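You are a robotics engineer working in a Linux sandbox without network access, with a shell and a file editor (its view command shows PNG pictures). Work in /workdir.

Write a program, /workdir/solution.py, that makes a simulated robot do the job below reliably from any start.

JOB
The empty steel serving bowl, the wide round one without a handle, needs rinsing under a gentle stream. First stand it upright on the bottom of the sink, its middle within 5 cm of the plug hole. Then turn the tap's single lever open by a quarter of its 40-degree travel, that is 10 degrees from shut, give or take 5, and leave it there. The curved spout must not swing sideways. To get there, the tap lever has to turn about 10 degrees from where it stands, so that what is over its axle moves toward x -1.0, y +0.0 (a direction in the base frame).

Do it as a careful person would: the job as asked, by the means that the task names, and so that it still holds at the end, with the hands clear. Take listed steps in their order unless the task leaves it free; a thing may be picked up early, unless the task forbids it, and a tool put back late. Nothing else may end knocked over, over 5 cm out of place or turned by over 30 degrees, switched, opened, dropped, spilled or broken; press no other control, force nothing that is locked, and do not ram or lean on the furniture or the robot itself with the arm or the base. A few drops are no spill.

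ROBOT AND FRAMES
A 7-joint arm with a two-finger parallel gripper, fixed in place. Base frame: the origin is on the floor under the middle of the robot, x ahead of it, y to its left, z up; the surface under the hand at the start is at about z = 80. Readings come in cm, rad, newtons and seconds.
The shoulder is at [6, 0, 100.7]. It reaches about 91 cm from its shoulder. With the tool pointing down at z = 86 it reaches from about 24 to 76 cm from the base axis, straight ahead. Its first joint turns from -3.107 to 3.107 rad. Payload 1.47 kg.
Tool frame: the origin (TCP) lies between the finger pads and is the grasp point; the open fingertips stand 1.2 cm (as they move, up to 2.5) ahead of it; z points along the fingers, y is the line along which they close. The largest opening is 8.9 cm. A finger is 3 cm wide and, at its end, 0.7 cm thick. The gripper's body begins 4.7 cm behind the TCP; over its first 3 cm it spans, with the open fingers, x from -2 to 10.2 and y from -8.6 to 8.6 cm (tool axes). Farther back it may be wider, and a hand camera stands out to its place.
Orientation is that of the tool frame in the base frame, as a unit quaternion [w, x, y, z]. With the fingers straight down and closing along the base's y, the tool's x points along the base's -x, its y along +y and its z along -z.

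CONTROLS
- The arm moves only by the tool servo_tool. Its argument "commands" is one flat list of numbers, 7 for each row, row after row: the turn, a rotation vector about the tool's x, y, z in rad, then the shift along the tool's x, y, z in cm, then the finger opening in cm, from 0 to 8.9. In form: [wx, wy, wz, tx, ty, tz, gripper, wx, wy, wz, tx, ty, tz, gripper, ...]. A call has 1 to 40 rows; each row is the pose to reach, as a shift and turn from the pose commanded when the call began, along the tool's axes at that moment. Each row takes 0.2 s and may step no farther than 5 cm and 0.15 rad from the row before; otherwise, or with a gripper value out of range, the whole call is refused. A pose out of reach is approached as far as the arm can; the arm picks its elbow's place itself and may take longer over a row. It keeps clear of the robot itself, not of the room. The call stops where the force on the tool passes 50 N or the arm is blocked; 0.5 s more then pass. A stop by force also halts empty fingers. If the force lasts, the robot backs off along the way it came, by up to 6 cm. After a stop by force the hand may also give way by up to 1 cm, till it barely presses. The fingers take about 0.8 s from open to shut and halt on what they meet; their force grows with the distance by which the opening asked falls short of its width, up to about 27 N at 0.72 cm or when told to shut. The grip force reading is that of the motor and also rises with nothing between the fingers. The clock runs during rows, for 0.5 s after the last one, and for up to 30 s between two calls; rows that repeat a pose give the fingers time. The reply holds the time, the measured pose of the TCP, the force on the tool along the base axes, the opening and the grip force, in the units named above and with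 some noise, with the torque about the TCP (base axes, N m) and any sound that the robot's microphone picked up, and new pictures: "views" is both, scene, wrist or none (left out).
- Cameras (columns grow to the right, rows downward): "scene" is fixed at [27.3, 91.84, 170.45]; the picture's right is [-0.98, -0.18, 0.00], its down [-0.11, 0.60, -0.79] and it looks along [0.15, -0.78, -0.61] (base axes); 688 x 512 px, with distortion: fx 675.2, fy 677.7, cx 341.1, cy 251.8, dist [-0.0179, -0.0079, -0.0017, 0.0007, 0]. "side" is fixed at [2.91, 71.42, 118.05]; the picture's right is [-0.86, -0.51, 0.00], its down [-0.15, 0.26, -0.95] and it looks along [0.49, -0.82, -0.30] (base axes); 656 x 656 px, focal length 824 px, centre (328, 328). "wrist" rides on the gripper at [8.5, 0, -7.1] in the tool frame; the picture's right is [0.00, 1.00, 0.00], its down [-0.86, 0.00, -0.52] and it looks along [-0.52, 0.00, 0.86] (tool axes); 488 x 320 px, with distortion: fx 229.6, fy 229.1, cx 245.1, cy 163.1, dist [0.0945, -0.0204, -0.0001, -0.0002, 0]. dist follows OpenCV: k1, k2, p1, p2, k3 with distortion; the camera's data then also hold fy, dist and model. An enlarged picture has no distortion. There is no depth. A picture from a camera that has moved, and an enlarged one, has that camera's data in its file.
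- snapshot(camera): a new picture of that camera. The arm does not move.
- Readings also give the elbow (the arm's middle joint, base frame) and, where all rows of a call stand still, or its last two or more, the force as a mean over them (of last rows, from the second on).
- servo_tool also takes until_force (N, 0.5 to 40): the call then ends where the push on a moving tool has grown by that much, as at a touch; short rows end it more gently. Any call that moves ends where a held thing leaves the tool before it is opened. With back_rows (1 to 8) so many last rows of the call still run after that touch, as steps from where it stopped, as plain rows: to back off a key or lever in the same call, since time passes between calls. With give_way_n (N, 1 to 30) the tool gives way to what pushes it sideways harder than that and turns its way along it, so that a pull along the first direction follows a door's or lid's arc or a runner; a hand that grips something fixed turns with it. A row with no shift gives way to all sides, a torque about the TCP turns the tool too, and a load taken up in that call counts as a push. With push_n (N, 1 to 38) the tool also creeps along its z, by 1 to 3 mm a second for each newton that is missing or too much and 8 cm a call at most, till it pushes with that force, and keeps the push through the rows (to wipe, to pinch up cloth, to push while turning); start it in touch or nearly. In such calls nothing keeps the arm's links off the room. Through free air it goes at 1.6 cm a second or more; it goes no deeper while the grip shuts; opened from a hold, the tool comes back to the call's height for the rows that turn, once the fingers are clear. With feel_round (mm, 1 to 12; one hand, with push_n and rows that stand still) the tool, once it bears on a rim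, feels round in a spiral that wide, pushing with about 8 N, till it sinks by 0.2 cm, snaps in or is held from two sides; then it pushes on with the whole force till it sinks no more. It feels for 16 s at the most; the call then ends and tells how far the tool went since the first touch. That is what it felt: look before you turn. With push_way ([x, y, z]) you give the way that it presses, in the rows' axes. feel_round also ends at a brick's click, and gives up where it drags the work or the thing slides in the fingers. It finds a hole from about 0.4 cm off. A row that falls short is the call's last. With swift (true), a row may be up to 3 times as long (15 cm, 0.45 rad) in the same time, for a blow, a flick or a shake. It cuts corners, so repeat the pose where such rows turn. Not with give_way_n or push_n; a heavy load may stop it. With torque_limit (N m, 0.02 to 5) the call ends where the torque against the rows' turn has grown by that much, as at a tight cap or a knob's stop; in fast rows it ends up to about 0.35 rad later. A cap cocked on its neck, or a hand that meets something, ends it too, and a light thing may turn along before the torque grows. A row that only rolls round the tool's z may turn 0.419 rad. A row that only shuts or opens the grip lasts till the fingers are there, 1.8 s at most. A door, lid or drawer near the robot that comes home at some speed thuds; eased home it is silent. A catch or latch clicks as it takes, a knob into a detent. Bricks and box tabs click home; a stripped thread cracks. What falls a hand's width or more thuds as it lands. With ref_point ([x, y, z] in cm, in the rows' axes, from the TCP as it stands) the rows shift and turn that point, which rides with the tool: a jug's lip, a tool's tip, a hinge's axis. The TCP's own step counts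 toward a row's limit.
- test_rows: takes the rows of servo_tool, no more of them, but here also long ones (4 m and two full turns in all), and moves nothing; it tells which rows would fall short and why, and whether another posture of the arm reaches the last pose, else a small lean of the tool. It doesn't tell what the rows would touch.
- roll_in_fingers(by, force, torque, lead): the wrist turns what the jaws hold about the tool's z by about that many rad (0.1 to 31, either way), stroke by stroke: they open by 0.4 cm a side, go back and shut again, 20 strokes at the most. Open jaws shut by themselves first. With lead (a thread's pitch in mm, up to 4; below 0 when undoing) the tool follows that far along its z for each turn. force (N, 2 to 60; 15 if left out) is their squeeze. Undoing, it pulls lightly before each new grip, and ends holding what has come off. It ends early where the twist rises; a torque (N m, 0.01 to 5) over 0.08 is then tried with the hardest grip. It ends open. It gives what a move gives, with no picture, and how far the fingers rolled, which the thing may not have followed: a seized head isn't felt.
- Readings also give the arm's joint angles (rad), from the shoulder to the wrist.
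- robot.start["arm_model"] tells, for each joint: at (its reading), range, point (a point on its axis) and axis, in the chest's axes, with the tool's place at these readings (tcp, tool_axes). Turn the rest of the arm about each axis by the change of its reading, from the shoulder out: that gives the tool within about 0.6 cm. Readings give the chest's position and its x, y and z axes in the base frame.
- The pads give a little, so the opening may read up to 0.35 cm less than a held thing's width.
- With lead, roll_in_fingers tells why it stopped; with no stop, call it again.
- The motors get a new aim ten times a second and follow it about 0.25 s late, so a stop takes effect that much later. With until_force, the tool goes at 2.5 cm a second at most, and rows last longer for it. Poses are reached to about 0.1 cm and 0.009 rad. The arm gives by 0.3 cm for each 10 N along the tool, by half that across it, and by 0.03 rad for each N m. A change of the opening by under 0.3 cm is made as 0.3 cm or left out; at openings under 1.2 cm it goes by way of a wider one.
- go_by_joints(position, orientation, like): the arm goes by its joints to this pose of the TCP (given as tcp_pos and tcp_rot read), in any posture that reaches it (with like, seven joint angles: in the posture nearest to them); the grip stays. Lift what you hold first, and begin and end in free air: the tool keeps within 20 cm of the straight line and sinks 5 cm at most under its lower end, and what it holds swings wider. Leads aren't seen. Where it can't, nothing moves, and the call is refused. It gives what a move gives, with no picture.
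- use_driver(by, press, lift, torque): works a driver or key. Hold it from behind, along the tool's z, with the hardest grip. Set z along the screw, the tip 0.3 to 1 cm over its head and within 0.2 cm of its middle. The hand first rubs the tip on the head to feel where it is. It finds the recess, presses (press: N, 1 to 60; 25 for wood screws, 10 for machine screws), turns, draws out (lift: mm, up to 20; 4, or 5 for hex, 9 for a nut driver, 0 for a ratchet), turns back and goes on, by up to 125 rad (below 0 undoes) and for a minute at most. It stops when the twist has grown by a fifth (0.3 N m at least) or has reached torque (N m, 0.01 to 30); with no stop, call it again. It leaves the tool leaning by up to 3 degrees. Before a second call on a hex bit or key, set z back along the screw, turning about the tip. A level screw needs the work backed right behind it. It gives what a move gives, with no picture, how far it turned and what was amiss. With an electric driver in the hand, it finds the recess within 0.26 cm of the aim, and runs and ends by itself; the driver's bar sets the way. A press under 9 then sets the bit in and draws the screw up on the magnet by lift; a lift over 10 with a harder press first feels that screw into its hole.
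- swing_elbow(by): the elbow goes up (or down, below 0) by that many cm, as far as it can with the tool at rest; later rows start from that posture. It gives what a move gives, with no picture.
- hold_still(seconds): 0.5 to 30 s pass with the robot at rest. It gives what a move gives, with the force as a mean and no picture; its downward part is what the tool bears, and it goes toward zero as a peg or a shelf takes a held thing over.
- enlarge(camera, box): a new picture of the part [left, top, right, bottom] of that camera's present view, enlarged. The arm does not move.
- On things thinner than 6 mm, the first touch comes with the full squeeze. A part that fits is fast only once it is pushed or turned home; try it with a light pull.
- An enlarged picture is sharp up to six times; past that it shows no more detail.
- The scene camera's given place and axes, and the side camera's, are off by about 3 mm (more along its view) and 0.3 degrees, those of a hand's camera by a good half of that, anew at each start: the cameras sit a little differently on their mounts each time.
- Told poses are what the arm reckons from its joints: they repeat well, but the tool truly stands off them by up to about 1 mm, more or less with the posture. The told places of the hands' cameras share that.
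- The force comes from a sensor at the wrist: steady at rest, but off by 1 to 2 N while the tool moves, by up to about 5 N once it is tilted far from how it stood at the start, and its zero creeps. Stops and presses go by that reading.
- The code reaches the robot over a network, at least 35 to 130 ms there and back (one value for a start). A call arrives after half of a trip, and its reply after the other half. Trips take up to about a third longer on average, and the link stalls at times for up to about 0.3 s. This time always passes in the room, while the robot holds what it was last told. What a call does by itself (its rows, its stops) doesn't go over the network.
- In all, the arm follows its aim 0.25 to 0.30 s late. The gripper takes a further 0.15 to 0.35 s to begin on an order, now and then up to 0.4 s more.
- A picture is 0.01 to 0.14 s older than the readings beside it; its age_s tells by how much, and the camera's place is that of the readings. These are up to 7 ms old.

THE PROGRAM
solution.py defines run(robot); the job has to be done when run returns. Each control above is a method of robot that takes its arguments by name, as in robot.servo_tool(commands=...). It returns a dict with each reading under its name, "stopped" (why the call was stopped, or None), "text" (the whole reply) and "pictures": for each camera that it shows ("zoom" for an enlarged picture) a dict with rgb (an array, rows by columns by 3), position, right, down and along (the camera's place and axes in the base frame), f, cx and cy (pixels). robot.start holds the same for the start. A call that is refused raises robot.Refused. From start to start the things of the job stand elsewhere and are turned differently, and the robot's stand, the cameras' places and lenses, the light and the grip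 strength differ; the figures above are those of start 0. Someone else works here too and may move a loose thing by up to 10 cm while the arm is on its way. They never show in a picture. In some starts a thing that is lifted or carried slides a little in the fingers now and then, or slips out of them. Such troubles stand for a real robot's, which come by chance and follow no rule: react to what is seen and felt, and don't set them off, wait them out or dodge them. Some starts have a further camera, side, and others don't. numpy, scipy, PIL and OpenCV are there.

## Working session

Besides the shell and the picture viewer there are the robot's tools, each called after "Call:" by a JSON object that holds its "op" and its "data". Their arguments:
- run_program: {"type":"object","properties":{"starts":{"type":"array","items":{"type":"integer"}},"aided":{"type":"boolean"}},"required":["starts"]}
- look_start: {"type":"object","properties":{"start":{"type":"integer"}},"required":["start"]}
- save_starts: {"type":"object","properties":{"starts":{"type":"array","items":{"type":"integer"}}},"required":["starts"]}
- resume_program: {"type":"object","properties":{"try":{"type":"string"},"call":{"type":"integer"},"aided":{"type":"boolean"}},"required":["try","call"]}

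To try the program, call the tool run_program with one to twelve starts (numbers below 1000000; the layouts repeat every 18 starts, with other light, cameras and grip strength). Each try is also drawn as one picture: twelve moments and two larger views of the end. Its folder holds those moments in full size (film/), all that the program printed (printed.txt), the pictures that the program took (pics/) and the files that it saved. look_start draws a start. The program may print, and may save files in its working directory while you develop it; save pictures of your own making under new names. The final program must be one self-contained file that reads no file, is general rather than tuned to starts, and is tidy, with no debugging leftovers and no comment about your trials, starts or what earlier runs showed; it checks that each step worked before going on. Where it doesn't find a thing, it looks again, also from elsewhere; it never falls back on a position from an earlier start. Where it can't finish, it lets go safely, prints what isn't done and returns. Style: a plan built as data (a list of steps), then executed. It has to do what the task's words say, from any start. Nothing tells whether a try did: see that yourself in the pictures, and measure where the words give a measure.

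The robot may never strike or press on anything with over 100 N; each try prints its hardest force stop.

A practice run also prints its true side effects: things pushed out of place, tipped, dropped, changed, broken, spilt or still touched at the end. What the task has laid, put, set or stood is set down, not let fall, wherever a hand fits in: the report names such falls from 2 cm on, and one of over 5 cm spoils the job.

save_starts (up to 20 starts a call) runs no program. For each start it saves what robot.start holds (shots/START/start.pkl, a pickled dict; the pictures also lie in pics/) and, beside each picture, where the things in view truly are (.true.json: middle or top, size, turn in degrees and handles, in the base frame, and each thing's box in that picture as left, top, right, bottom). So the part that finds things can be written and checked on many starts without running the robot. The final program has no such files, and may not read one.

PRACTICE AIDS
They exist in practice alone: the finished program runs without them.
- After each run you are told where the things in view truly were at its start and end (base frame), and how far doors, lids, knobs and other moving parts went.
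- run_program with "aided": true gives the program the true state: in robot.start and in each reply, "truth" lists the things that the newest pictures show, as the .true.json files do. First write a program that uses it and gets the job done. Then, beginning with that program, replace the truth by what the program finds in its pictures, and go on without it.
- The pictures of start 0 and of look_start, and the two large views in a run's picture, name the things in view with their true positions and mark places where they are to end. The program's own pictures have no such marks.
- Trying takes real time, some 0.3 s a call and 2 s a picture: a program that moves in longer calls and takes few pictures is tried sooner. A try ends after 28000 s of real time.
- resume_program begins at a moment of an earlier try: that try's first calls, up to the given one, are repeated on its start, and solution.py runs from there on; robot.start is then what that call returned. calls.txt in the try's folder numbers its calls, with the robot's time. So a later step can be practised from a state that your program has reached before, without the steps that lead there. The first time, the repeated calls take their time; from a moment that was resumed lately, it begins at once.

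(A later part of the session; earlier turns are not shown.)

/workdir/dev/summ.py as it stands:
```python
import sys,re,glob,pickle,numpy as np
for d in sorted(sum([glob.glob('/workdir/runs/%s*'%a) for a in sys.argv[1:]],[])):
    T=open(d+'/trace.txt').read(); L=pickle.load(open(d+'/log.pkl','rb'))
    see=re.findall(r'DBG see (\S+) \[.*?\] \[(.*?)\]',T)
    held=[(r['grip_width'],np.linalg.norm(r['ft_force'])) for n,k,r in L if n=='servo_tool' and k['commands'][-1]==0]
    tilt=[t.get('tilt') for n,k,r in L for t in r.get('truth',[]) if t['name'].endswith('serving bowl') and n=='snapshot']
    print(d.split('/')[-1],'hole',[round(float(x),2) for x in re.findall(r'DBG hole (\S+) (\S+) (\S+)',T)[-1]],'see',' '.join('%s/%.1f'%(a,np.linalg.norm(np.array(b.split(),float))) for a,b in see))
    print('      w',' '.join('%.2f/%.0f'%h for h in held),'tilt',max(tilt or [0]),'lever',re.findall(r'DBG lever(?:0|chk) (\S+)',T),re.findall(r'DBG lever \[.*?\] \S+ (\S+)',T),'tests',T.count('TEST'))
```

Call:
{"op": "run_program", "data": {"starts": [16,18,19,20,21,22,23,24,25,26,27,28], "aided": true}}

```text
start 16: the program ran to its end; ended at 55 s after 39 calls; force stops 0; side effects: none; picture: runs/006_start16/film.png
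truly, at the start (base frame, cm): steel serving bowl middle [47.5, -27.1, 82.7], turned 28.0 degrees; sink bowl inside top [54.3, 13.1, 63.0], turned -90.0 degrees; tap lever middle [77.8, 7.2, 87.2], turned to 0.0 degrees (shut 0.0, open 40.0); tap spout middle [70.0, 13.1, 107.2], turned to 0.0 degrees (shut 0.0, open 60.0)
truly, at the end (base frame, cm): steel serving bowl middle [56.8, 12.7, 65.7], turned 90.0 degrees; sink bowl inside top [54.3, 13.1, 63.0], turned -90.0 degrees; tap lever middle [77.5, 7.2, 87.2], turned to 9.0 degrees (shut 0.0, open 40.0); tap spout middle [70.0, 13.1, 107.2], turned to 0.0 degrees (shut 0.0, open 60.0)
truly, parts that move: tap lever turns from 0 (shut) to 40 (open) degrees: 0 at the start, 0 to 9 on the way, 9 at the end; tap spout turns from 0 (shut) to 60 (open) degrees: 0 at the start, 0 to 0 on the way, 0 at the end; right sink unit sink cupboard door turns from 0 (shut) to 94 (open) degrees: 0 at the start, 0 to 0 on the way, 0 at the end
The bowl stands upright, 0.4 cm from the plug hole.
The lever stands at 9.0 degrees.
The bowl stands upright, 0.2 cm from the plug hole.
The job is done.

start 18: the program ran to its end; ended at 70 s after 54 calls; force stops 0; side effects: none; picture: runs/006_start18/film.png
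truly, at the start (base frame, cm): steel serving bowl middle [42.9, -32.9, 82.7], turned 41.0 degrees; sink bowl inside top [49.3, 8.1, 63.0], turned -90.0 degrees; tap lever middle [72.8, 2.2, 87.2], turned to 0.0 degrees (shut 0.0, open 40.0); tap spout middle [65.0, 8.1, 107.2], turned to 0.0 degrees (shut 0.0, open 60.0)
truly, at the end (base frame, cm): steel serving bowl middle [52.1, 7.9, 65.7], turned 101.0 degrees; sink bowl inside top [49.3, 8.1, 63.0], turned -90.0 degrees; tap lever middle [72.5, 2.2, 87.2], turned to 9.1 degrees (shut 0.0, open 40.0); tap spout middle [65.0, 8.1, 107.2], turned to 0.0 degrees (shut 0.0, open 60.0)
truly, parts that move: tap lever turns from 0 (shut) to 40 (open) degrees: 0 at the start, 0 to 9.1 on the way, 9.1 at the end; tap spout turns from 0 (shut) to 60 (open) degrees: 0 at the start, 0 to 0 on the way, 0 at the end; right sink unit sink cupboard door turns from 0 (shut) to 94 (open) degrees: 0 at the start, 0 to 0 on the way, 0 at the end
Could not reach for the bowl: the bowl is no longer where it was seen
The bowl stands upright, 0.2 cm from the plug hole.
The lever stands at 10.5 degrees.
The bowl stands upright, 0.6 cm from the plug hole.
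The job is done.

start 19: the program ran to its end; ended at 54 s after 39 calls; force stops 0; side effects: none; picture: runs/006_start19/film.png
truly, at the start (base frame, cm): steel serving bowl middle [26.3, -17.3, 82.7], turned -180.0 degrees; sink bowl inside top [49.3, 18.1, 63.0], turned -90.0 degrees; tap lever middle [72.8, 12.1, 87.2], turned to 0.0 degrees (shut 0.0, open 40.0); tap spout middle [65.0, 18.1, 107.2], turned to 0.0 degrees (shut 0.0, open 60.0)
truly, at the end (base frame, cm): steel serving bowl middle [51.7, 17.6, 65.7], turned 59.0 degrees; sink bowl inside top [49.3, 18.1, 63.0], turned -90.0 degrees; tap lever middle [72.5, 12.1, 87.2], turned to 9.4 degrees (shut 0.0, open 40.0); tap spout middle [65.0, 18.1, 107.2], turned to -0.0 degrees (shut 0.0, open 60.0)
truly, parts that move: tap lever turns from 0 (shut) to 40 (open) degrees: 0 at the start, 0 to 9.4 on the way, 9.4 at the end; tap spout turns from 0 (shut) to 60 (open) degrees: 0 at the start, 0 to 0 on the way, -0 at the end; sink unit cupboard door turns from 0 (shut) to 94 (open) degrees: 0 at the start, 0 to 0 on the way, 0 at the end; right sink unit sink cupboard door turns from 0 (shut) to 94 (open) degrees: 0 at the start, 0 to 0 on the way, 0 at the end
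The bowl stands upright, 0.4 cm from the plug hole.
The lever stands at 9.0 degrees.
The bowl stands upright, 0.7 cm from the plug hole.
The job is done.

start 20: the program ran to its end; ended at 54 s after 39 calls; force stops 0; side effects: none; picture: runs/006_start20/film.png
truly, at the start (base frame, cm): steel serving bowl middle [30.7, -15.9, 82.7], turned 44.0 degrees; sink bowl inside top [54.3, 18.1, 63.0], turned -90.0 degrees; tap lever middle [77.8, 12.1, 87.2], turned to 0.0 degrees (shut 0.0, open 40.0); tap spout middle [70.0, 18.1, 107.2], turned to 0.0 degrees (shut 0.0, open 60.0)
truly, at the end (base frame, cm): steel serving bowl middle [56.7, 17.7, 65.7], turned -80.0 degrees; sink bowl inside top [54.3, 18.1, 63.0], turned -90.0 degrees; tap lever middle [77.5, 12.1, 87.2], turned to 8.3 degrees (shut 0.0, open 40.0); tap spout middle [70.0, 18.1, 107.2], turned to 0.0 degrees (shut 0.0, open 60.0)
truly, parts that move: tap lever turns from 0 (shut) to 40 (open) degrees: 0 at the start, 0 to 8.3 on the way, 8.3 at the end; tap spout turns from 0 (shut) to 60 (open) degrees: 0 at the start, 0 to 0 on the way, 0 at the end; right sink unit sink cupboard door turns from 0 (shut) to 94 (open) degrees: 0 at the start, 0 to 0 on the way, 0 at the end
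The bowl stands upright, 0.4 cm from the plug hole.
The lever stands at 9.0 degrees.
The bowl stands upright, 0.6 cm from the plug hole.
The job is done.

start 21: the program ran to its end; ended at 60 s after 39 calls; force stops 0; side effects: none; picture: runs/006_start21/film.png
truly, at the start (base frame, cm): steel serving bowl middle [19.2, -53.0, 82.7], turned -33.0 degrees; sink bowl inside top [47.7, -29.1, 63.0], turned -135.0 degrees; tap lever middle [60.1, -49.9, 87.2], turned to 0.0 degrees (shut 0.0, open 40.0); tap spout middle [58.8, -40.2, 107.2], turned to 0.0 degrees (shut 0.0, open 60.0); steel tumbler middle [63.3, 20.2, 84.7], turned -135.0 degrees
truly, at the end (base frame, cm): steel serving bowl middle [49.8, -31.0, 65.7], turned -2.0 degrees; sink bowl inside top [47.7, -29.1, 63.0], turned -135.0 degrees; tap lever middle [59.9, -49.7, 87.2], turned to 10.0 degrees (shut 0.0, open 40.0); tap spout middle [58.8, -40.2, 107.2], turned to -0.0 degrees (shut 0.0, open 60.0)
truly, parts that move: tap lever turns from 0 (shut) to 40 (open) degrees: 0 at the start, 0 to 10 on the way, 10 at the end; tap spout turns from 0 (shut) to 60 (open) degrees: 0 at the start, 0 to 0 on the way, -0 at the end
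The bowl stands upright, 0.3 cm from the plug hole.
The lever stands at 8.5 degrees.
The bowl stands upright, 0.3 cm from the plug hole.
The job is done.

start 22: the program ran to its end; ended at 55 s after 39 calls; force stops 0; side effects: none; picture: runs/006_start22/film.png
truly, at the start (base frame, cm): steel serving bowl middle [29.7, 1.6, 82.7], turned -102.0 degrees; sink bowl inside top [54.3, 38.1, 63.0], turned -90.0 degrees; tap lever middle [77.8, 32.1, 87.2], turned to 0.0 degrees (shut 0.0, open 40.0); tap spout middle [70.0, 38.1, 107.2], turned to 0.0 degrees (shut 0.0, open 60.0)
truly, at the end (base frame, cm): steel serving bowl middle [57.4, 37.9, 65.7], turned 138.0 degrees; sink bowl inside top [54.3, 38.1, 63.0], turned -90.0 degrees; tap lever middle [77.5, 32.1, 87.2], turned to 8.4 degrees (shut 0.0, open 40.0); tap spout middle [70.0, 38.1, 107.2], turned to 0.0 degrees (shut 0.0, open 60.0)
truly, parts that move: tap lever turns from 0 (shut) to 40 (open) degrees: 0 at the start, 0 to 8.4 on the way, 8.4 at the end; tap spout turns from 0 (shut) to 60 (open) degrees: 0 at the start, 0 to 0 on the way, 0 at the end
The bowl stands upright, 0.2 cm from the plug hole.
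The lever stands at 8.5 degrees.
The bowl stands upright, 0.2 cm from the plug hole.
The job is done.

start 23: the program ran to its end; ended at 66 s after 49 calls; force stops 0; side effects: none; picture: runs/006_start23/film.png
truly, at the start (base frame, cm): steel serving bowl middle [32.1, -25.7, 82.7], turned -58.0 degrees; sink bowl inside top [49.3, 8.1, 63.0], turned -90.0 degrees; tap lever middle [72.8, 2.1, 87.2], turned to 0.0 degrees (shut 0.0, open 40.0); tap spout middle [65.0, 8.1, 107.2], turned to 0.0 degrees (shut 0.0, open 60.0); plug middle [72.2, 27.1, 81.6], turned -90.0 degrees
truly, at the end (base frame, cm): steel serving bowl middle [51.9, 7.8, 65.7], turned -91.0 degrees; sink bowl inside top [49.3, 8.1, 63.0], turned -90.0 degrees; tap lever middle [72.5, 2.1, 87.2], turned to 9.1 degrees (shut 0.0, open 40.0); tap spout middle [65.0, 8.1, 107.2], turned to -0.0 degrees (shut 0.0, open 60.0)
truly, parts that move: tap lever turns from 0 (shut) to 40 (open) degrees: 0 at the start, 0 to 9.1 on the way, 9.1 at the end; tap spout turns from 0 (shut) to 60 (open) degrees: 0 at the start, 0 to 0 on the way, -0 at the end; right sink unit sink cupboard door turns from 0 (shut) to 94 (open) degrees: 0 at the start, 0 to 0 on the way, 0 at the end
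Could not reach for the bowl: the bowl is no longer where it was seen
The bowl stands upright, 0.4 cm from the plug hole.
The lever stands at 9.5 degrees.
The bowl stands upright, 0.3 cm from the plug hole.
The job is done.

start 24: the program ran to its end; ended at 67 s after 49 calls; force stops 0; side effects: none; picture: runs/006_start24/film.png
truly, at the start (base frame, cm): steel serving bowl middle [28.8, -25.7, 82.7], turned 161.0 degrees; sink bowl inside top [49.3, 8.1, 63.0], turned -90.0 degrees; tap lever middle [72.8, 2.1, 87.2], turned to 0.0 degrees (shut 0.0, open 40.0); tap spout middle [65.0, 8.1, 107.2], turned to 0.0 degrees (shut 0.0, open 60.0); plug middle [72.2, 27.1, 81.6], turned -90.0 degrees
truly, at the end (base frame, cm): steel serving bowl middle [52.0, 8.1, 65.7], turned 95.0 degrees; sink bowl inside top [49.3, 8.1, 63.0], turned -90.0 degrees; tap lever middle [72.5, 2.1, 87.2], turned to 9.7 degrees (shut 0.0, open 40.0); tap spout middle [65.0, 8.1, 107.2], turned to -0.0 degrees (shut 0.0, open 60.0)
truly, parts that move: tap lever turns from 0 (shut) to 40 (open) degrees: 0 at the start, 0 to 9.7 on the way, 9.7 at the end; tap spout turns from 0 (shut) to 60 (open) degrees: 0 at the start, 0 to 0 on the way, -0 at the end; sink unit cupboard door turns from 0 (shut) to 94 (open) degrees: 0 at the start, 0 to 0 on the way, 0 at the end; right sink unit sink cupboard door turns from 0 (shut) to 94 (open) degrees: 0 at the start, 0 to 0 on the way, 0 at the end; left sink unit sink cupboard door turns from 0 (shut) to 94 (open) degrees: 0 at the start, 0 to 0 on the way, 0 at the end
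Could not reach for the bowl: the bowl is no longer where it was seen
The bowl stands upright, 0.5 cm from the plug hole.
The lever stands at 10.5 degrees.
The bowl stands upright, 0.5 cm from the plug hole.
The job is done.

start 25: the program ran to its end; ended at 55 s after 39 calls; force stops 0; side effects: none; picture: runs/006_start25/film.png
truly, at the start (base frame, cm): steel serving bowl middle [1.7, -44.1, 82.7], turned 166.0 degrees; sink bowl inside top [40.6, -29.1, 63.0], turned -135.0 degrees; tap lever middle [53.0, -49.9, 87.2], turned to 0.0 degrees (shut 0.0, open 40.0); tap spout middle [51.7, -40.2, 107.2], turned to 0.0 degrees (shut 0.0, open 60.0)
truly, at the end (base frame, cm): steel serving bowl middle [42.5, -31.3, 65.7], turned 166.0 degrees; sink bowl inside top [40.6, -29.1, 63.0], turned -135.0 degrees; tap lever middle [52.8, -49.7, 87.2], turned to 9.3 degrees (shut 0.0, open 40.0); tap spout middle [51.7, -40.2, 107.2], turned to -0.0 degrees (shut 0.0, open 60.0)
truly, parts that move: tap lever turns from 0 (shut) to 40 (open) degrees: 0 at the start, 0 to 9.3 on the way, 9.3 at the end; tap spout turns from 0 (shut) to 60 (open) degrees: 0 at the start, 0 to 0 on the way, -0 at the end; right sink unit sink cupboard door turns from 0 (shut) to 94 (open) degrees: 0 at the start, 0 to 0 on the way, 0 at the end; left sink unit sink cupboard door turns from 0 (shut) to 94 (open) degrees: 0 at the start, 0 to 0 on the way, 0 at the end
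The bowl stands upright, 0.2 cm from the plug hole.
The lever stands at 8.5 degrees.
The bowl stands upright, 0.2 cm from the plug hole.
The job is done.

start 26: the program ran to its end; ended at 61 s after 48 calls; force stops 0; side effects: none; picture: runs/006_start26/film.png
truly, at the start (base frame, cm): steel serving bowl middle [22.8, -47.2, 82.7], turned 35.0 degrees; sink bowl inside top [47.7, -22.0, 63.0], turned -135.0 degrees; tap lever middle [60.1, -42.9, 87.2], turned to 0.0 degrees (shut 0.0, open 40.0); tap spout middle [58.8, -33.1, 107.2], turned to 0.0 degrees (shut 0.0, open 60.0)
truly, at the end (base frame, cm): steel serving bowl middle [49.4, -24.1, 65.7], turned 66.0 degrees; sink bowl inside top [47.7, -22.0, 63.0], turned -135.0 degrees; tap lever middle [59.9, -42.6, 87.2], turned to 9.5 degrees (shut 0.0, open 40.0); tap spout middle [58.8, -33.1, 107.2], turned to 0.0 degrees (shut 0.0, open 60.0)
truly, parts that move: tap lever turns from 0 (shut) to 40 (open) degrees: 0 at the start, 0 to 9.5 on the way, 9.5 at the end; tap spout turns from 0 (shut) to 60 (open) degrees: 0 at the start, 0 to 0 on the way, 0 at the end
Could not reach for the bowl: the bowl is no longer where it was seen
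The bowl stands upright, 0.3 cm from the plug hole.
The lever stands at 9.5 degrees.
The bowl stands upright, 0.2 cm from the plug hole.
The job is done.

start 27: the program ran to its end; ended at 62 s after 43 calls; force stops 0; side effects: none; picture: runs/006_start27/film.png
truly, at the start (base frame, cm): steel serving bowl middle [36.5, -19.8, 82.7], turned 122.0 degrees; sink bowl inside top [49.3, 18.1, 63.0], turned -90.0 degrees; tap lever middle [72.8, 12.1, 87.2], turned to 0.0 degrees (shut 0.0, open 40.0); tap spout middle [65.0, 18.1, 107.2], turned to 0.0 degrees (shut 0.0, open 60.0); tea towel middle [39.8, -45.5, 80.3], its own corners [[22.7, -34.6, 80.1], [22.9, -35.1, 80.3], [23.6, -35.0, 80.4], [24.0, -34.9, 80.6]], 26% lying open
truly, at the end (base frame, cm): steel serving bowl middle [52.0, 18.0, 65.7], turned 120.0 degrees; sink bowl inside top [49.3, 18.1, 63.0], turned -90.0 degrees; tap lever middle [72.5, 12.1, 87.2], turned to 9.8 degrees (shut 0.0, open 40.0); tap spout middle [65.0, 18.1, 107.2], turned to -0.0 degrees (shut 0.0, open 60.0)
truly, parts that move: tap lever turns from 0 (shut) to 40 (open) degrees: 0 at the start, 0 to 9.8 on the way, 9.8 at the end; tap spout turns from 0 (shut) to 60 (open) degrees: 0 at the start, 0 to 0 on the way, -0 at the end
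The bowl stands upright, 0.5 cm from the plug hole.
The lever stands at 9.5 degrees.
The bowl stands upright, 0.6 cm from the plug hole.
The job is done.

start 28: the program ran to its end; ended at 76 s after 49 calls; force stops 0; side effects: none; picture: runs/006_start28/film.png
truly, at the start (base frame, cm): steel serving bowl middle [70.1, -32.4, 82.7], turned 29.0 degrees; sink bowl inside top [54.3, 8.1, 63.0], turned -90.0 degrees; tap lever middle [77.8, 2.1, 87.2], turned to 0.0 degrees (shut 0.0, open 40.0); tap spout middle [70.0, 8.1, 107.2], turned to 0.0 degrees (shut 0.0, open 60.0)
truly, at the end (base frame, cm): steel serving bowl middle [57.4, 7.6, 65.7], turned 59.0 degrees; sink bowl inside top [54.3, 8.1, 63.0], turned -90.0 degrees; tap lever middle [77.5, 2.1, 87.2], turned to 9.2 degrees (shut 0.0, open 40.0); tap spout middle [70.0, 8.1, 107.2], turned to -0.0 degrees (shut 0.0, open 60.0)
truly, parts that move: tap lever turns from 0 (shut) to 40 (open) degrees: 0 at the start, 0 to 9.3 on the way, 9.2 at the end; tap spout turns from 0 (shut) to 60 (open) degrees: 0 at the start, 0 to 0 on the way, -0 at the end; right sink unit sink cupboard door turns from 0 (shut) to 94 (open) degrees: 0 at the start, 0 to 0 on the way, 0 at the end; left sink unit sink cupboard door turns from 0 (shut) to 94 (open) degrees: 0 at the start, 0 to 0 on the way, 0 at the end
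The bowl stands upright, 0.6 cm from the plug hole.
Could not check the lever: the lever stands at 7.5 degrees
The lever stands at 8.0 degrees.
The bowl stands upright, 0.1 cm from the plug hole.
The job is done.
```

```bash
cd /workdir/dev && python3 summ.py 006_ | grep -A0 '  w' | cut -c1-150
```

```text
      w 0.76/5 0.76/1 0.43/1 0.43/1 0.43/1 1.12/1 1.12/5 tilt 5 lever ['0.44', '0.46'] ['0.0'] tests 0
--
      w 0.82/3 0.82/1 0.82/1 0.82/1 0.82/1 1.12/1 1.12/6 tilt 3 lever ['0.43', '0.45'] ['-2.0'] tests 0
--
      w 0.45/6 0.45/1 0.45/1 0.45/1 0.45/1 1.12/1 1.12/4 tilt 4 lever ['0.52', '0.5'] ['0.0'] tests 0
--
      w 0.80/3 0.77/1 0.77/1 0.77/1 0.77/0 1.12/3 1.15/2 tilt 4 lever ['0.46', '0.47'] ['-1.0'] tests 0
--
      w 0.84/3 0.81/1 0.81/1 0.81/1 0.81/0 1.11/2 1.11/6 tilt 3 lever ['0.39', '0.47'] ['-1.0'] tests 0
--
      w 1.00/5 1.00/1 1.00/1 1.00/1 1.00/1 1.12/3 1.12/3 tilt 4 lever ['0.38', '0.4'] ['-2.0'] tests 0
--
      w 0.84/5 0.73/1 0.73/1 0.73/1 0.73/1 1.12/1 1.12/3 tilt 5 lever ['0.43', '0.45'] ['-2.0'] tests 0
--
      w 0.80/5 0.76/1 0.76/1 0.76/1 0.76/1 1.12/2 1.12/5 tilt 4 lever ['0.37', '0.47'] ['0.0'] tests 0
--
      w 0.45/5 0.45/1 0.45/1 0.45/1 0.45/1 1.12/3 1.12/5 tilt 4 lever ['0.49', '0.51'] ['-2.0'] tests 0
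--
      w 0.76/3 0.72/1 0.72/1 0.72/1 0.72/1 1.12/3 1.12/6 tilt 3 lever ['0.45', '0.44'] ['-2.0'] tests 0
--
      w 0.43/5 0.43/1 0.43/1 0.43/1 0.43/1 1.12/3 1.12/5 tilt 4 lever ['0.4', '0.47'] ['0.0'] tests 0
--
      w 0.44/4 0.44/1 0.44/1 0.44/1 0.44/0 1.12/2 1.12/5 1.12/2 1.12/3 tilt 4 lever ['0.41', '0.45', '0.46'] ['1.0'] tests 0
```

```bash
cd /workdir/dev && cat build.sh && cat src/a_head.py src/b_vision.py
```

```text
#!/bin/bash
cd /workdir/dev
cat src/a_head.py src/b_vision.py src/c_motion.py src/d_job.py > sol.py
if [ "$1" = final ]; then grep -v 'DBG' sol.py > ../solution.py; else cat sol.py src/z_dev.py "$@" > ../solution.py; fi
"""Stand the steel serving bowl over the sink's plug hole, then open the tap by a quarter.

Lengths are in cm and angles in rad. A pose of the hand is six numbers: the TCP's x, y and z in
the base frame, then heading, pitch and lean (all 0: fingers down, camera looking along +x).
The sink's frame lies in the middle of the basin, level with the counter, x toward the tap.
"""
from dataclasses import dataclass
from itertools import product
from typing import Callable, NamedTuple, Optional

import cv2
import numpy as np
from scipy.spatial.transform import Rotation

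UP = np.array([0.0, 0.0, 1.0])
DEG = np.pi / 180

# The sink unit, in the sink's frame.
COUNTER_Z = 80.0
COUNTER_FRONT, WALL_X = -31.6, 30.0
FLANGE_FRONT, FLANGE_BACK, FLANGE_SIDE, FLANGE_TOP = -22.5, 28.1, 27.0, 0.3
BASIN_MOUTH, BASIN_FLOOR, BASIN_DEPTH = (18.2, 22.6), (17.3, 21.8), 17.0
PLUG_HOLE = np.array([3.0, 0.0, -BASIN_DEPTH])
STRAINER_RADII = (1.75, 2.65)
TAP_X, SPOUT_ARC_Z, SPOUT_ARC_RADIUS, SPOUT_OUTLET_Z, SPOUT_RADIUS = 23.5, 25.7, 9.5, 21.0, 1.4
LEVER_FOOT = np.array([TAP_X, -5.95, 5.2])
LEVER_SPLAY, LEVER_LENGTH, LEVER_RADIUS = 3.5 * DEG, 10.5, 0.5
LEVER_GOAL, LEVER_TOLERANCE = 10 * DEG, 2.5 * DEG

# The bowl.
BOWL_RADIUS, BOWL_LIP, RIM_HEIGHT, BOWL_SLOPE = 6.4, 0.5, 5.1, 12.5 * DEG

# How the hand takes them: the TCP's place on the bowl's wall and along the lever, and openings.
WALL_GRIP_RADIUS, WALL_GRIP_HEIGHT, LEVER_GRIP_RADIUS = 5.55, 3.6, 8.2
BOWL_OPENING, LEVER_OPENING, WIDE_OPENING, SHUT = 4.0, 3.4, 8.9, 0.0
HOVER, CARRY_LIFT, LEVER_STANDOFF, TRAVEL_Z = 12.0, 3.0, 9.0, COUNTER_Z + 15.0


class Failed(Exception):
    """A step did not work; the message says what was seen or felt."""


def turn(axis, angle):
    return Rotation.from_rotvec(np.asarray(axis) * angle).as_matrix()


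def unit(vector):
    return vector / np.linalg.norm(vector)


class Frame(NamedTuple):
    """A place and three axes (the matrix's columns), in the base frame."""
    origin: np.ndarray
    axes: np.ndarray = np.eye(3)

    def to_base(self, points):
        return self.origin + np.asarray(points, float) @ self.axes.T

    def from_base(self, points):
        return (np.asarray(points, float) - self.origin) @ self.axes

    def raised(self, height):
        return Frame(self.origin + height * self.axes[:, 2], self.axes)

    @property
    def yaw(self):
        return np.arctan2(self.axes[1, 0], self.axes[0, 0])


# ---------------------------------------------------------------- seeing

class Outline(NamedTuple):
    """The edges of a flat shape, with points and normals as complex numbers.

    Where `signed`, the normals point to the brighter side; else either side may be brighter.
    """
    points: np.ndarray
    normals: np.ndarray
    weights: np.ndarray
    signed: bool


class Match(NamedTuple):
    score: float
    frame: Frame


def line(start, end, normal, weight=1.0):
    points = np.linspace(start, end, int(abs(end - start) / 0.05))
    return points, np.full(len(points), normal, complex), np.full(len(points), weight)


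def ring(radius, sign=1, weight=1.0):
    spokes = np.exp(2j * np.pi * np.arange(720) / 720)
    return radius * spokes, sign * spokes, np.full(720, weight)


def sides(front, back, side, corner, sign, weight):
    """The straight parts of a rectangle with rounded corners; sign 1 is brighter outside."""
    across, first, last = (side - corner) * 1j, front + corner, back - corner
    return [line(front - across, front + across, -sign, weight),
            line(back - across, back + across, sign, weight),
            line(first + side * 1j, last + side * 1j, sign * 1j, weight),
            line(first - side * 1j, last - side * 1j, -sign * 1j, weight)]


def outline(parts, signed):
    return Outline(*(np.concatenate(column) for column in zip(*parts)), signed)


SINK_OUTLINE = outline(
    sides(FLANGE_FRONT, FLANGE_BACK, FLANGE_SIDE, 2.0, -1, 1.0)
    + sides(-BASIN_MOUTH[0], BASIN_MOUTH[0], BASIN_MOUTH[1], 6.0, 1, 0.5), signed=True)
STRAINER_OUTLINE = outline([ring(STRAINER_RADII[0], -1), ring(STRAINER_RADII[1])], signed=True)
RIM_OUTLINE = outline([ring(BOWL_RADIUS), ring(BOWL_RADIUS - BOWL_LIP, weight=0.4)], signed=False)
# Chrome shows streaks along the whole width of the rod, and the wall beside it shows none.
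LEVER_OUTLINE = outline(
    [line(3.0 + y * 1j, LEVER_LENGTH - 0.3 + y * 1j, 1j, weight)
     for offsets, weight in ((np.linspace(-1, 1, 11) * LEVER_RADIUS, 1.0),
                             (np.linspace(1.3, 2.1, 5) * LEVER_RADIUS, -1.0),
                             (np.linspace(1.3, 2.1, 5) * -LEVER_RADIUS, -1.0))
     for y in offsets], signed=False)


def project(picture, points):
    """The pixels at which points appear, and whether they lie within the picture."""
    rays = points - np.asarray(picture["position"])
    depth = rays @ np.asarray(picture["along"])
    x, y = (rays @ np.asarray(picture[axis]) / np.maximum(depth, 1.0) for axis in ("right", "down"))
    r2 = x * x + y * y
    k1, k2, p1, p2, k3 = picture.get("dist", np.zeros(5))
    gain = 1 + r2 * (k1 + r2 * (k2 + r2 * k3))
    x, y = (x * gain + 2 * p1 * x * y + p2 * (r2 + 2 * x * x),
            y * gain + 2 * p2 * x * y + p1 * (r2 + 2 * y * y))
    u = picture["cx"] - 0.5 + picture["f"] * x
    v = picture["cy"] - 0.5 + picture.get("fy", picture["f"]) * y
    rows, columns = picture["rgb"].shape[:2]
    seen = (depth > 1) & (r2 < 2.5) & (u > 0) & (u < columns - 1) & (v > 0) & (v < rows - 1)
    return np.where(seen, u, 0).astype(np.float32), np.where(seen, v, 0).astype(np.float32), seen


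def edge_field(picture, grid, signed):
    """The picture's edges on a grid of points, as complex numbers that saturate at length 1."""
    if "log" not in picture:
        picture["log"] = np.log(picture["rgb"].mean(axis=2, dtype=np.float32) + 20)
    u, v, seen = project(picture, grid)
    level = cv2.GaussianBlur(cv2.remap(picture["log"], u, v, cv2.INTER_LINEAR), (5, 5), 0.8)
    seen = cv2.erode(seen.astype(np.float32), np.ones((7, 7), np.uint8))
    along_x, along_y = np.gradient(level)
    slope = along_x + 1j * along_y
    strength = np.abs(slope) + 1e-6
    return seen * (slope / strength) ** (1 if signed else 2) * strength / (strength + 0.04), seen


def correlate(field, kernel):
    planes = (np.dstack([a.real, a.imag]).astype(np.float32) for a in (field, kernel))
    return cv2.matchTemplate(*planes, cv2.TM_CCORR)


def match(pictures, shape, frames, reach, step, allowed=None):
    """Slide an outline by up to `reach` in the xy plane of each frame; return the best fit.

    The score is the mean strength of the edges that agree with the part of it that is in view.
    `reach` is one length, or one for x and one for y.
    `allowed` tells for an array of places whether the outline's origin may lie there.
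    """
    cells = np.round(np.array([shape.points.real, shape.points.imag]) / step).astype(int)
    half = np.abs(cells).max(axis=1) + 4
    cells = tuple(cells + half[:, None])
    kernel, mass = np.zeros((2, *(2 * half + 1)), complex)
    shares = shape.weights / np.maximum(shape.weights, 0).sum()
    np.add.at(kernel, cells, shares * shape.normals ** (1 if shape.signed else 2))
    np.add.at(mass, cells, np.maximum(shares, 0))
    ticks = [step * np.arange(-n, n + 1) for n in half + np.round(np.divide(reach, step))]
    plane = np.stack(np.meshgrid(*ticks, [0.0], indexing="ij"), axis=-1)[:, :, 0]
    best = Match(-1.0, frames[0])
    for frame in frames:
        grid = frame.to_base(plane)
        fields, seen = zip(*(edge_field(picture, grid, shape.signed) for picture in pictures))
        scores = correlate(sum(fields), kernel) / np.maximum(correlate(sum(seen), mass), 0.7)
        places = grid[half[0]:-half[0], half[1]:-half[1]]
        if allowed:
            scores[~allowed(places)] = -1.0
        peak = np.unravel_index(np.argmax(scores), scores.shape)
        if scores[peak] > best.score:
            best = Match(float(scores[peak]), Frame(places[peak], frame.axes))
    return best


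def fit_sink(pictures, sink, stages):
    """Sharpen an estimate of the sink's frame; a stage is (span of yaws, reach, step)."""
    found = Match(0.0, sink.raised(FLANGE_TOP))
    for span, reach, step in stages:
        frames = [Frame(found.frame.origin, turn(UP, found.frame.yaw + change))
                  for change in np.linspace(-span, span, 9)]
        found = match(pictures, SINK_OUTLINE, frames, reach, step)
    return Match(found.score, found.frame.raised(-FLANGE_TOP))


def search_sink(pictures):
    """Look for the sink all round the robot, with its tap on the far side."""
    frames = []
    for yaw in np.arange(-180, 180, 4) * DEG:
        axes = turn(UP, yaw)
        frames.append(Frame(axes @ [58.0, 0.0, COUNTER_Z + FLANGE_TOP], axes))
    best = match(pictures, SINK_OUTLINE, frames, (22, 60), 1.0)
    return fit_sink(pictures, best.frame.raised(-FLANGE_TOP), [(4 * DEG, 3.0, 0.4)])


def search_bowl(picture, sink):
    """The likeliest rim of the bowl's size in a picture, on the counter or in the basin."""
    def on_counter(places):
        x, y, _ = np.moveaxis(sink.from_base(places), -1, 0)
        return ((x > COUNTER_FRONT) & (x < WALL_X) & (np.abs(y) > BASIN_MOUTH[1])
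                & (np.hypot(places[..., 0], places[..., 1]) < 92))

    def in_basin(places):
        return np.all(np.abs(sink.from_base(places)[..., :2]) < np.subtract(BASIN_FLOOR, 4), -1)

    return [match([picture], RIM_OUTLINE, [sink.raised(RIM_HEIGHT)], (32, 85), 0.3, on_counter),
            match([picture], RIM_OUTLINE, [sink.raised(RIM_HEIGHT - BASIN_DEPTH)], 20, 0.3, in_basin)]


def fit_rim(picture, rim, reach):
    """Find the middle of the bowl's rim, height included, in a close picture."""
    found = Match(0.0, Frame(rim))
    for span, slide, step in ((1.6, reach, 0.2), (0.6, 0.6, 0.1)):
        ray = found.frame.origin - np.asarray(picture["position"])
        frames = [Frame(found.frame.origin + ray * lift / ray[2])
                  for lift in np.linspace(-span, span, 9)]
        found = match([picture], RIM_OUTLINE, frames, slide, step)
    return found


def lever_turn(sink, angle):
    """The rotation about the lever's axle that opens the tap by this angle."""
    return turn(-sink.axes[:, 1], angle)


def lever_direction(sink, angle):
    """The way from the axle to the lever's tip, with the tap open by this angle."""
    return lever_turn(sink, angle) @ sink.axes @ turn([1, 0, 0], LEVER_SPLAY) @ UP


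def fit_lever(picture, sink, foot, angles, slide):
    """Find the lever in a close picture, its foot free to slide sideways; give fit and angle."""
    fits = []
    for angle in angles:
        rod = lever_direction(sink, angle)
        across = unit(np.cross(foot - np.asarray(picture["position"]), rod))
        frame = Frame(foot, np.column_stack([rod, across, np.cross(rod, across)]))
        fits.append((match([picture], LEVER_OUTLINE, [frame], (0, slide), 0.05), angle))
    return max(fits, key=lambda fit: fit[0].score)
```

```bash
cd /workdir/dev && cat src/c_motion.py
```

```text
# ---------------------------------------------------------------- poses and routes

FINGERS_DOWN = np.diag([-1.0, 1.0, -1.0])

# Spheres (x, y, z, radius) round the fingers, the gripper, its camera and the flange, in tool axes.
HAND_SPHERES = np.array([
    (0, 0, 0, 2.5), (0, 3.5, -5, 3.5), (0, -3.5, -5, 3.5), (0, 2, -10, 4.5), (0, -2, -10, 4.5),
    (8.5, 0, -7.1, 2.5), (4.5, 0, -10.5, 2.5), (-4, 0, -11, 3.5), (0, 0, -16, 4.5), (0, 0, -23, 5.5)])
# Spheres round the forearm: (along joint 5, along joint 6, radius), from the wrist's middle.
FOREARM_SPHERES = np.array([(0, 0, 5.5), (0, -5, 5), (-8, -5, 4), (-16, 0, 5.5), (-24, 0, 5.5)])


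def tool_axes(poses):
    angles = np.asarray(poses)[..., 3:] * [1, -1, 1]
    matrices = Rotation.from_euler("ZYX", angles.reshape(-1, 3)).as_matrix()
    return matrices.reshape(angles.shape[:-1] + (3, 3)) @ FINGERS_DOWN


def make_pose(position, axes):
    return np.r_[position, Rotation.from_matrix(axes @ FINGERS_DOWN).as_euler("ZYX") * [1, -1, 1]]


def shifted(pose, shift):
    return np.r_[pose[:3] + shift, pose[3:]]


def backed(pose, distance):
    return shifted(pose, -distance * tool_axes(pose)[:, 2])


def backed_to_travel_height(pose, at_least=0.0):
    return backed(pose, max(at_least, (TRAVEL_Z - pose[2]) / -tool_axes(pose)[2, 2]))


def wrapped(angle):
    return (angle + np.pi) % (2 * np.pi) - np.pi


def unwound(route, start):
    """The route with whole turns taken out, so that it begins near the heading of `start`."""
    route = np.array(route, float)
    change = route[0, 3] - start[3]
    route[:, 3] += wrapped(change) - change
    return route


def hand_side(heading, side):
    """The way from the bowl's middle to the hand; side 1 has the bowl on the camera's left."""
    return side * np.array([np.sin(heading), -np.cos(heading), 0.0])


def wall_grip(foot, heading, side):
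    """The pose that pinches the wall of a bowl standing at `foot`, the pads flat on its slope."""
    position = foot + WALL_GRIP_RADIUS * hand_side(heading, side) + WALL_GRIP_HEIGHT * UP
    return np.r_[position, heading, 0.0, side * BOWL_SLOPE]


def carry_route(foot, goal, side, first_heading, last_heading):
    """Lift the bowl a little, bring it level to the basin and lower it to just over its goal."""
    lifted = foot + CARRY_LIFT * UP
    entry = np.r_[(goal + 5.0 * hand_side(last_heading, side))[:2], lifted[2]]
    level = [wall_grip(place, heading, side) for place, heading in
             zip(np.linspace(lifted, entry, 4), np.linspace(first_heading, last_heading, 4))]
    return level + [wall_grip(goal + CARRY_LIFT * UP, last_heading, side)]


def lever_grip(sink, foot, bearing, dip, angle):
    """The pose that holds the lever at `angle`, coming from in front, beside and above it."""
    rod = lever_direction(sink, 0.0)
    ahead = sink.axes @ [np.cos(bearing) * np.cos(dip), np.sin(bearing) * np.cos(dip), -np.sin(dip)]
    closing = unit(np.cross(rod, ahead))
    axes = np.column_stack([np.cross(closing, ahead), closing, ahead])
    opened = lever_turn(sink, angle)
    return make_pose(foot + LEVER_GRIP_RADIUS * opened @ rod, opened @ axes)


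def lookouts(target, height):
    """Poses, fingers down, from which the hand's camera has `target` in the middle of its view."""
    headings = np.arange(-180, 180, 30) * DEG
    back = 0.6 * (height + 7.1) - 8.5
    return [[np.r_[target + turn(UP, heading) @ [-back, 0, height], heading, 0, 0]]
            for heading in headings]


def room_distance(sink, points, with_lever):
    """How far points are from the wall, the counter with its basin, and the tap."""
    x, y, z = np.moveaxis(sink.from_base(points), -1, 0)
    corner = 5.0
    out_x, out_y = np.abs(x) - BASIN_FLOOR[0] + corner, np.abs(y) - BASIN_FLOOR[1] + corner
    in_basin = (corner - np.hypot(np.maximum(out_x, 0), np.maximum(out_y, 0))
                - np.minimum(np.maximum(out_x, out_y), 0))
    aside = np.maximum(np.maximum(in_basin, COUNTER_FRONT - x), 0)
    counter = np.where(aside > 0, np.hypot(aside, np.maximum(z, 0)), z)

    def post(at_x, at_y, low, high):
        return np.sqrt((x - at_x) ** 2 + (y - at_y) ** 2 + (z - np.clip(z, low, high)) ** 2)

    arc = np.hypot(np.hypot(x - TAP_X + SPOUT_ARC_RADIUS, z - SPOUT_ARC_Z) - SPOUT_ARC_RADIUS, y)
    tubes = [np.where(z > SPOUT_ARC_Z, arc, np.inf), post(TAP_X, 0, 0, SPOUT_ARC_Z),
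             post(TAP_X - 2 * SPOUT_ARC_RADIUS, 0, SPOUT_OUTLET_Z, SPOUT_ARC_Z)]
    if with_lever:
        tubes.append(post(TAP_X - 0.5, LEVER_FOOT[1] - 0.5, 0, LEVER_FOOT[2] + LEVER_LENGTH - 1))
    return np.min([WALL_X - x, counter, z + BASIN_DEPTH, np.min(tubes, 0) - SPOUT_RADIUS], axis=0)


class ArmModel:
    """Foresees the postures that the arm takes along many routes at once, and rates them."""

    def __init__(self, start):
        model = start["arm_model"]
        chest = Frame(np.array(start["chest position"]), np.array(start["chest axes"]).T)
        self.rest, self.limits = np.array(model["at"]), np.array(model["range"])
        self.points = chest.to_base(model["point"])
        self.axes = np.array([unit(chest.axes @ axis) for axis in model["axis"]])
        self.tool = Frame(chest.to_base(model["tcp"]), chest.axes @ np.array(model["tool_axes"]).T)

    def forward(self, joints):
        """For rows of joint angles: the joints' points and axes, the TCP and the tool's axes."""
        rotation, offset = np.tile(np.eye(3), (len(joints), 1, 1)), np.zeros((len(joints), 3))
        points, axes = [], []
        for point, axis, change in zip(self.points, self.axes, (joints - self.rest).T):
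            points.append(rotation @ point + offset)
            axes.append(rotation @ axis)
            rotation = rotation @ turn(axis, change[:, None])
            offset = points[-1] - rotation @ point
        return (np.stack(points, 1), np.stack(axes, 1),
                rotation @ self.tool.origin + offset, rotation @ self.tool.axes)

    def track(self, joints, poses):
        """Step the joints toward the poses by the least motion; also give what is still missing."""
        wanted = tool_axes(poses)
        for _ in range(3):
            points, axes, tcp, tool = self.forward(joints)
            twist = 0.5 * np.cross(tool, wanted, axis=1).sum(axis=2)
            error = np.concatenate([(poses[:, :3] - tcp) / 30, twist], axis=1)
            effect = np.concatenate([np.cross(axes, tcp[:, None] - points) / 30, axes], axis=2)
            damped = effect.transpose(0, 2, 1) @ effect + 1e-3 * np.eye(6)
            change = (effect @ np.linalg.solve(damped, error[..., None]))[..., 0]
            joints = joints + np.clip(change, -0.4, 0.4)
        return joints, np.linalg.norm(error, axis=1)

    def gaps(self, joints, sink, with_lever):
        """The room that is left round each sphere of the hand and the forearm."""
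        points, axes, tcp, tool = self.forward(joints)
        hand = tcp[:, None] + HAND_SPHERES[:, :3] @ tool.transpose(0, 2, 1)
        forearm = points[:, 5:6] + FOREARM_SPHERES[:, :2] @ axes[:, 4:6]
        gaps = room_distance(sink, np.concatenate([hand, forearm], axis=1), with_lever)
        own_column = np.linalg.norm((hand - self.points[0])[..., :2], axis=-1) - 11.0
        gaps[:, :len(HAND_SPHERES)] = np.minimum(gaps[:, :len(HAND_SPHERES)], own_column)
        return gaps - np.r_[HAND_SPHERES[:, 3], FOREARM_SPHERES[:, 2]]

    def slack(self, joints):
        return np.minimum(joints - self.limits[:, 0], self.limits[:, 1] - joints)

    def rate(self, joints, start, routes, sink, with_lever=True, skip_first_leg=False):
        """A cost for each route: low for room, slack and little motion; infinite if unsafe."""
        first = np.array([joints])
        least_gap = np.minimum(self.gaps(first, sink, with_lever) - 0.2, 0.6)
        least_slack = np.minimum(self.slack(first) - 0.03, 0.15)
        joints, here = np.repeat(first, len(routes), axis=0), np.tile(start, (len(routes), 1))
        gap, slack, missing, motion = np.inf, np.inf, 0.0, 0.0
        for leg, target in enumerate(np.moveaxis(routes, 1, 0)):
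            count = int(np.ceil(np.abs((target - here) / [4, 4, 4, 0.3, 0.2, 0.2]).max())) + 1
            for poses in np.linspace(here, target, count + 1)[1:]:
                before, (joints, error) = joints, self.track(joints, poses)
                motion = motion + np.linalg.norm(joints - before, axis=1)
                if leg > 0 or not skip_first_leg:
                    gap = np.minimum(gap, self.gaps(joints, sink, with_lever))
                    slack = np.minimum(slack, self.slack(joints))
                    missing = np.maximum(missing, error)
            here = target
        cost = (0.15 * motion + 3 * np.exp(-np.maximum(gap, 0) / 2.5).sum(axis=1)
                + 3 * np.exp(-np.maximum(slack, 0) / 0.25).sum(axis=1))
        safe = np.all(gap > least_gap, 1) & np.all(slack > least_slack, 1) & (missing < 0.005)
        return np.where(safe, cost, np.inf)


class Arm:
    """Moves the robot's hand along routes and keeps its latest readings."""

    def __init__(self, robot):
        self.robot, self.model = robot, ArmModel(robot.start)
        self.opening = WIDE_OPENING
        self.read(robot.start)

    def read(self, reply):
        w, x, y, z = reply["tcp_rot"]
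        self.pose = make_pose(reply["tcp_pos"], Rotation.from_quat([x, y, z, w]).as_matrix())
        self.joints, self.width = np.array(reply["joint angles"]), reply["grip_width"]

    def look(self, camera):
        return self.robot.snapshot(camera=camera)["pictures"][camera]

    def path(self, route, step):
        """Poses from here along the route, at most `step` cm and 0.12 rad apart."""
        corners = np.vstack([self.pose, route])
        legs = []
        for start, end in zip(corners, corners[1:]):
            count = max(np.linalg.norm((end - start)[:3]) / step, np.abs(end - start)[3:].sum() / 0.12)
            legs.append(np.linspace(start, end, int(count) + 2)[1:])
        return np.concatenate(legs)

    def rows(self, path):
        """The path as rows for the robot, with rotation vectors that run on past half a turn."""
        axes = tool_axes(self.pose)
        turns = Rotation.from_matrix(axes.T @ tool_axes(path)).as_rotvec()
        for before, vector in zip(turns, turns[1:]):
            if np.linalg.norm(vector - before) > np.pi:
                vector -= 2 * np.pi * unit(vector)
        shifts = (path[:, :3] - self.pose[:3]) @ axes
        return np.column_stack([turns, shifts, np.full(len(path), self.opening)]).ravel().tolist()

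    def in_reach(self, route):
        path = self.path(route, 4.0)
        sample = path[np.unique(np.linspace(0, len(path) - 1, 40).round().astype(int))]
        try:
            return "every row is in reach" in self.robot.test_rows(commands=self.rows(sample))["text"]
        except self.robot.Refused:
            return False

    def move(self, route, step=3.0, touch=None):
        """Follow the route. With `touch` (N), stop where the hand meets something, and say so."""
        path = self.path(route, step)
        guard = {"until_force": touch} if touch else {}
        for part in np.array_split(path, (len(path) + 23) // 24):
            reply = self.robot.servo_tool(commands=self.rows(part), **guard)
            self.read(reply)
            if reply["stopped"]:
                if touch and "force" in reply["stopped"]:
                    return True
                raise Failed(f"the move ended early: {reply['stopped']}")
            if np.linalg.norm(self.pose[:3] - part[-1, :3]) > 1.5:
                raise Failed("the hand fell short of its aim")
        return False

    def move_near(self, route, **how):
        """Follow a short route that needs no more than half a turn."""
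        return self.move(unwound(route, self.pose), **how)

    def grip(self, opening):
        self.opening = opening
        self.read(self.robot.servo_tool(commands=[0.0] * 6 + [opening]))

    def best_of(self, routes, sink, with_lever=True, checked=()):
        """The safest of the routes that the robot can follow, with `checked` after it, or None."""
        costs = self.model.rate(self.joints, self.pose, np.array(routes), sink, with_lever)
        for index in np.argsort(costs)[:3]:
            if np.isfinite(costs[index]) and self.in_reach([*routes[index], *checked]):
                return routes[index]
        return None

    def go_to_best(self, options, sink, with_lever=True):
        """Choose the best of several routes and travel to its first pose; return its index."""
        routes = np.array([unwound(option, self.pose) for option in options])
        other_way = routes.copy()
        other_way[..., 3] -= np.copysign(2 * np.pi, routes[:, :1, 3] - self.pose[3])
        routes = np.concatenate([routes, other_way])
        held = np.concatenate([routes[:, :1], routes], axis=1)
        costs = self.model.rate(self.joints, self.pose, held, sink, with_lever, skip_first_leg=True)
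        for index in [i for i in np.argsort(costs)[:12] if np.isfinite(costs[i])]:
            goal, *rest = routes[index]
            detours = [[(self.pose + goal) / 2, goal]]
            for x, y, share in product((-18, -6), (-32, -16, 0, 16), (0, 0.5, 1)):
                angles = self.pose[3:] + share * (goal - self.pose)[3:]
                detours.append([np.r_[sink.to_base([x, y, 22]), angles], goal])
            way = self.best_of(detours, sink, checked=rest)
            if way is not None:
                self.move(way)
                return index % len(options)
        raise Failed("no safe way there is in reach")
```

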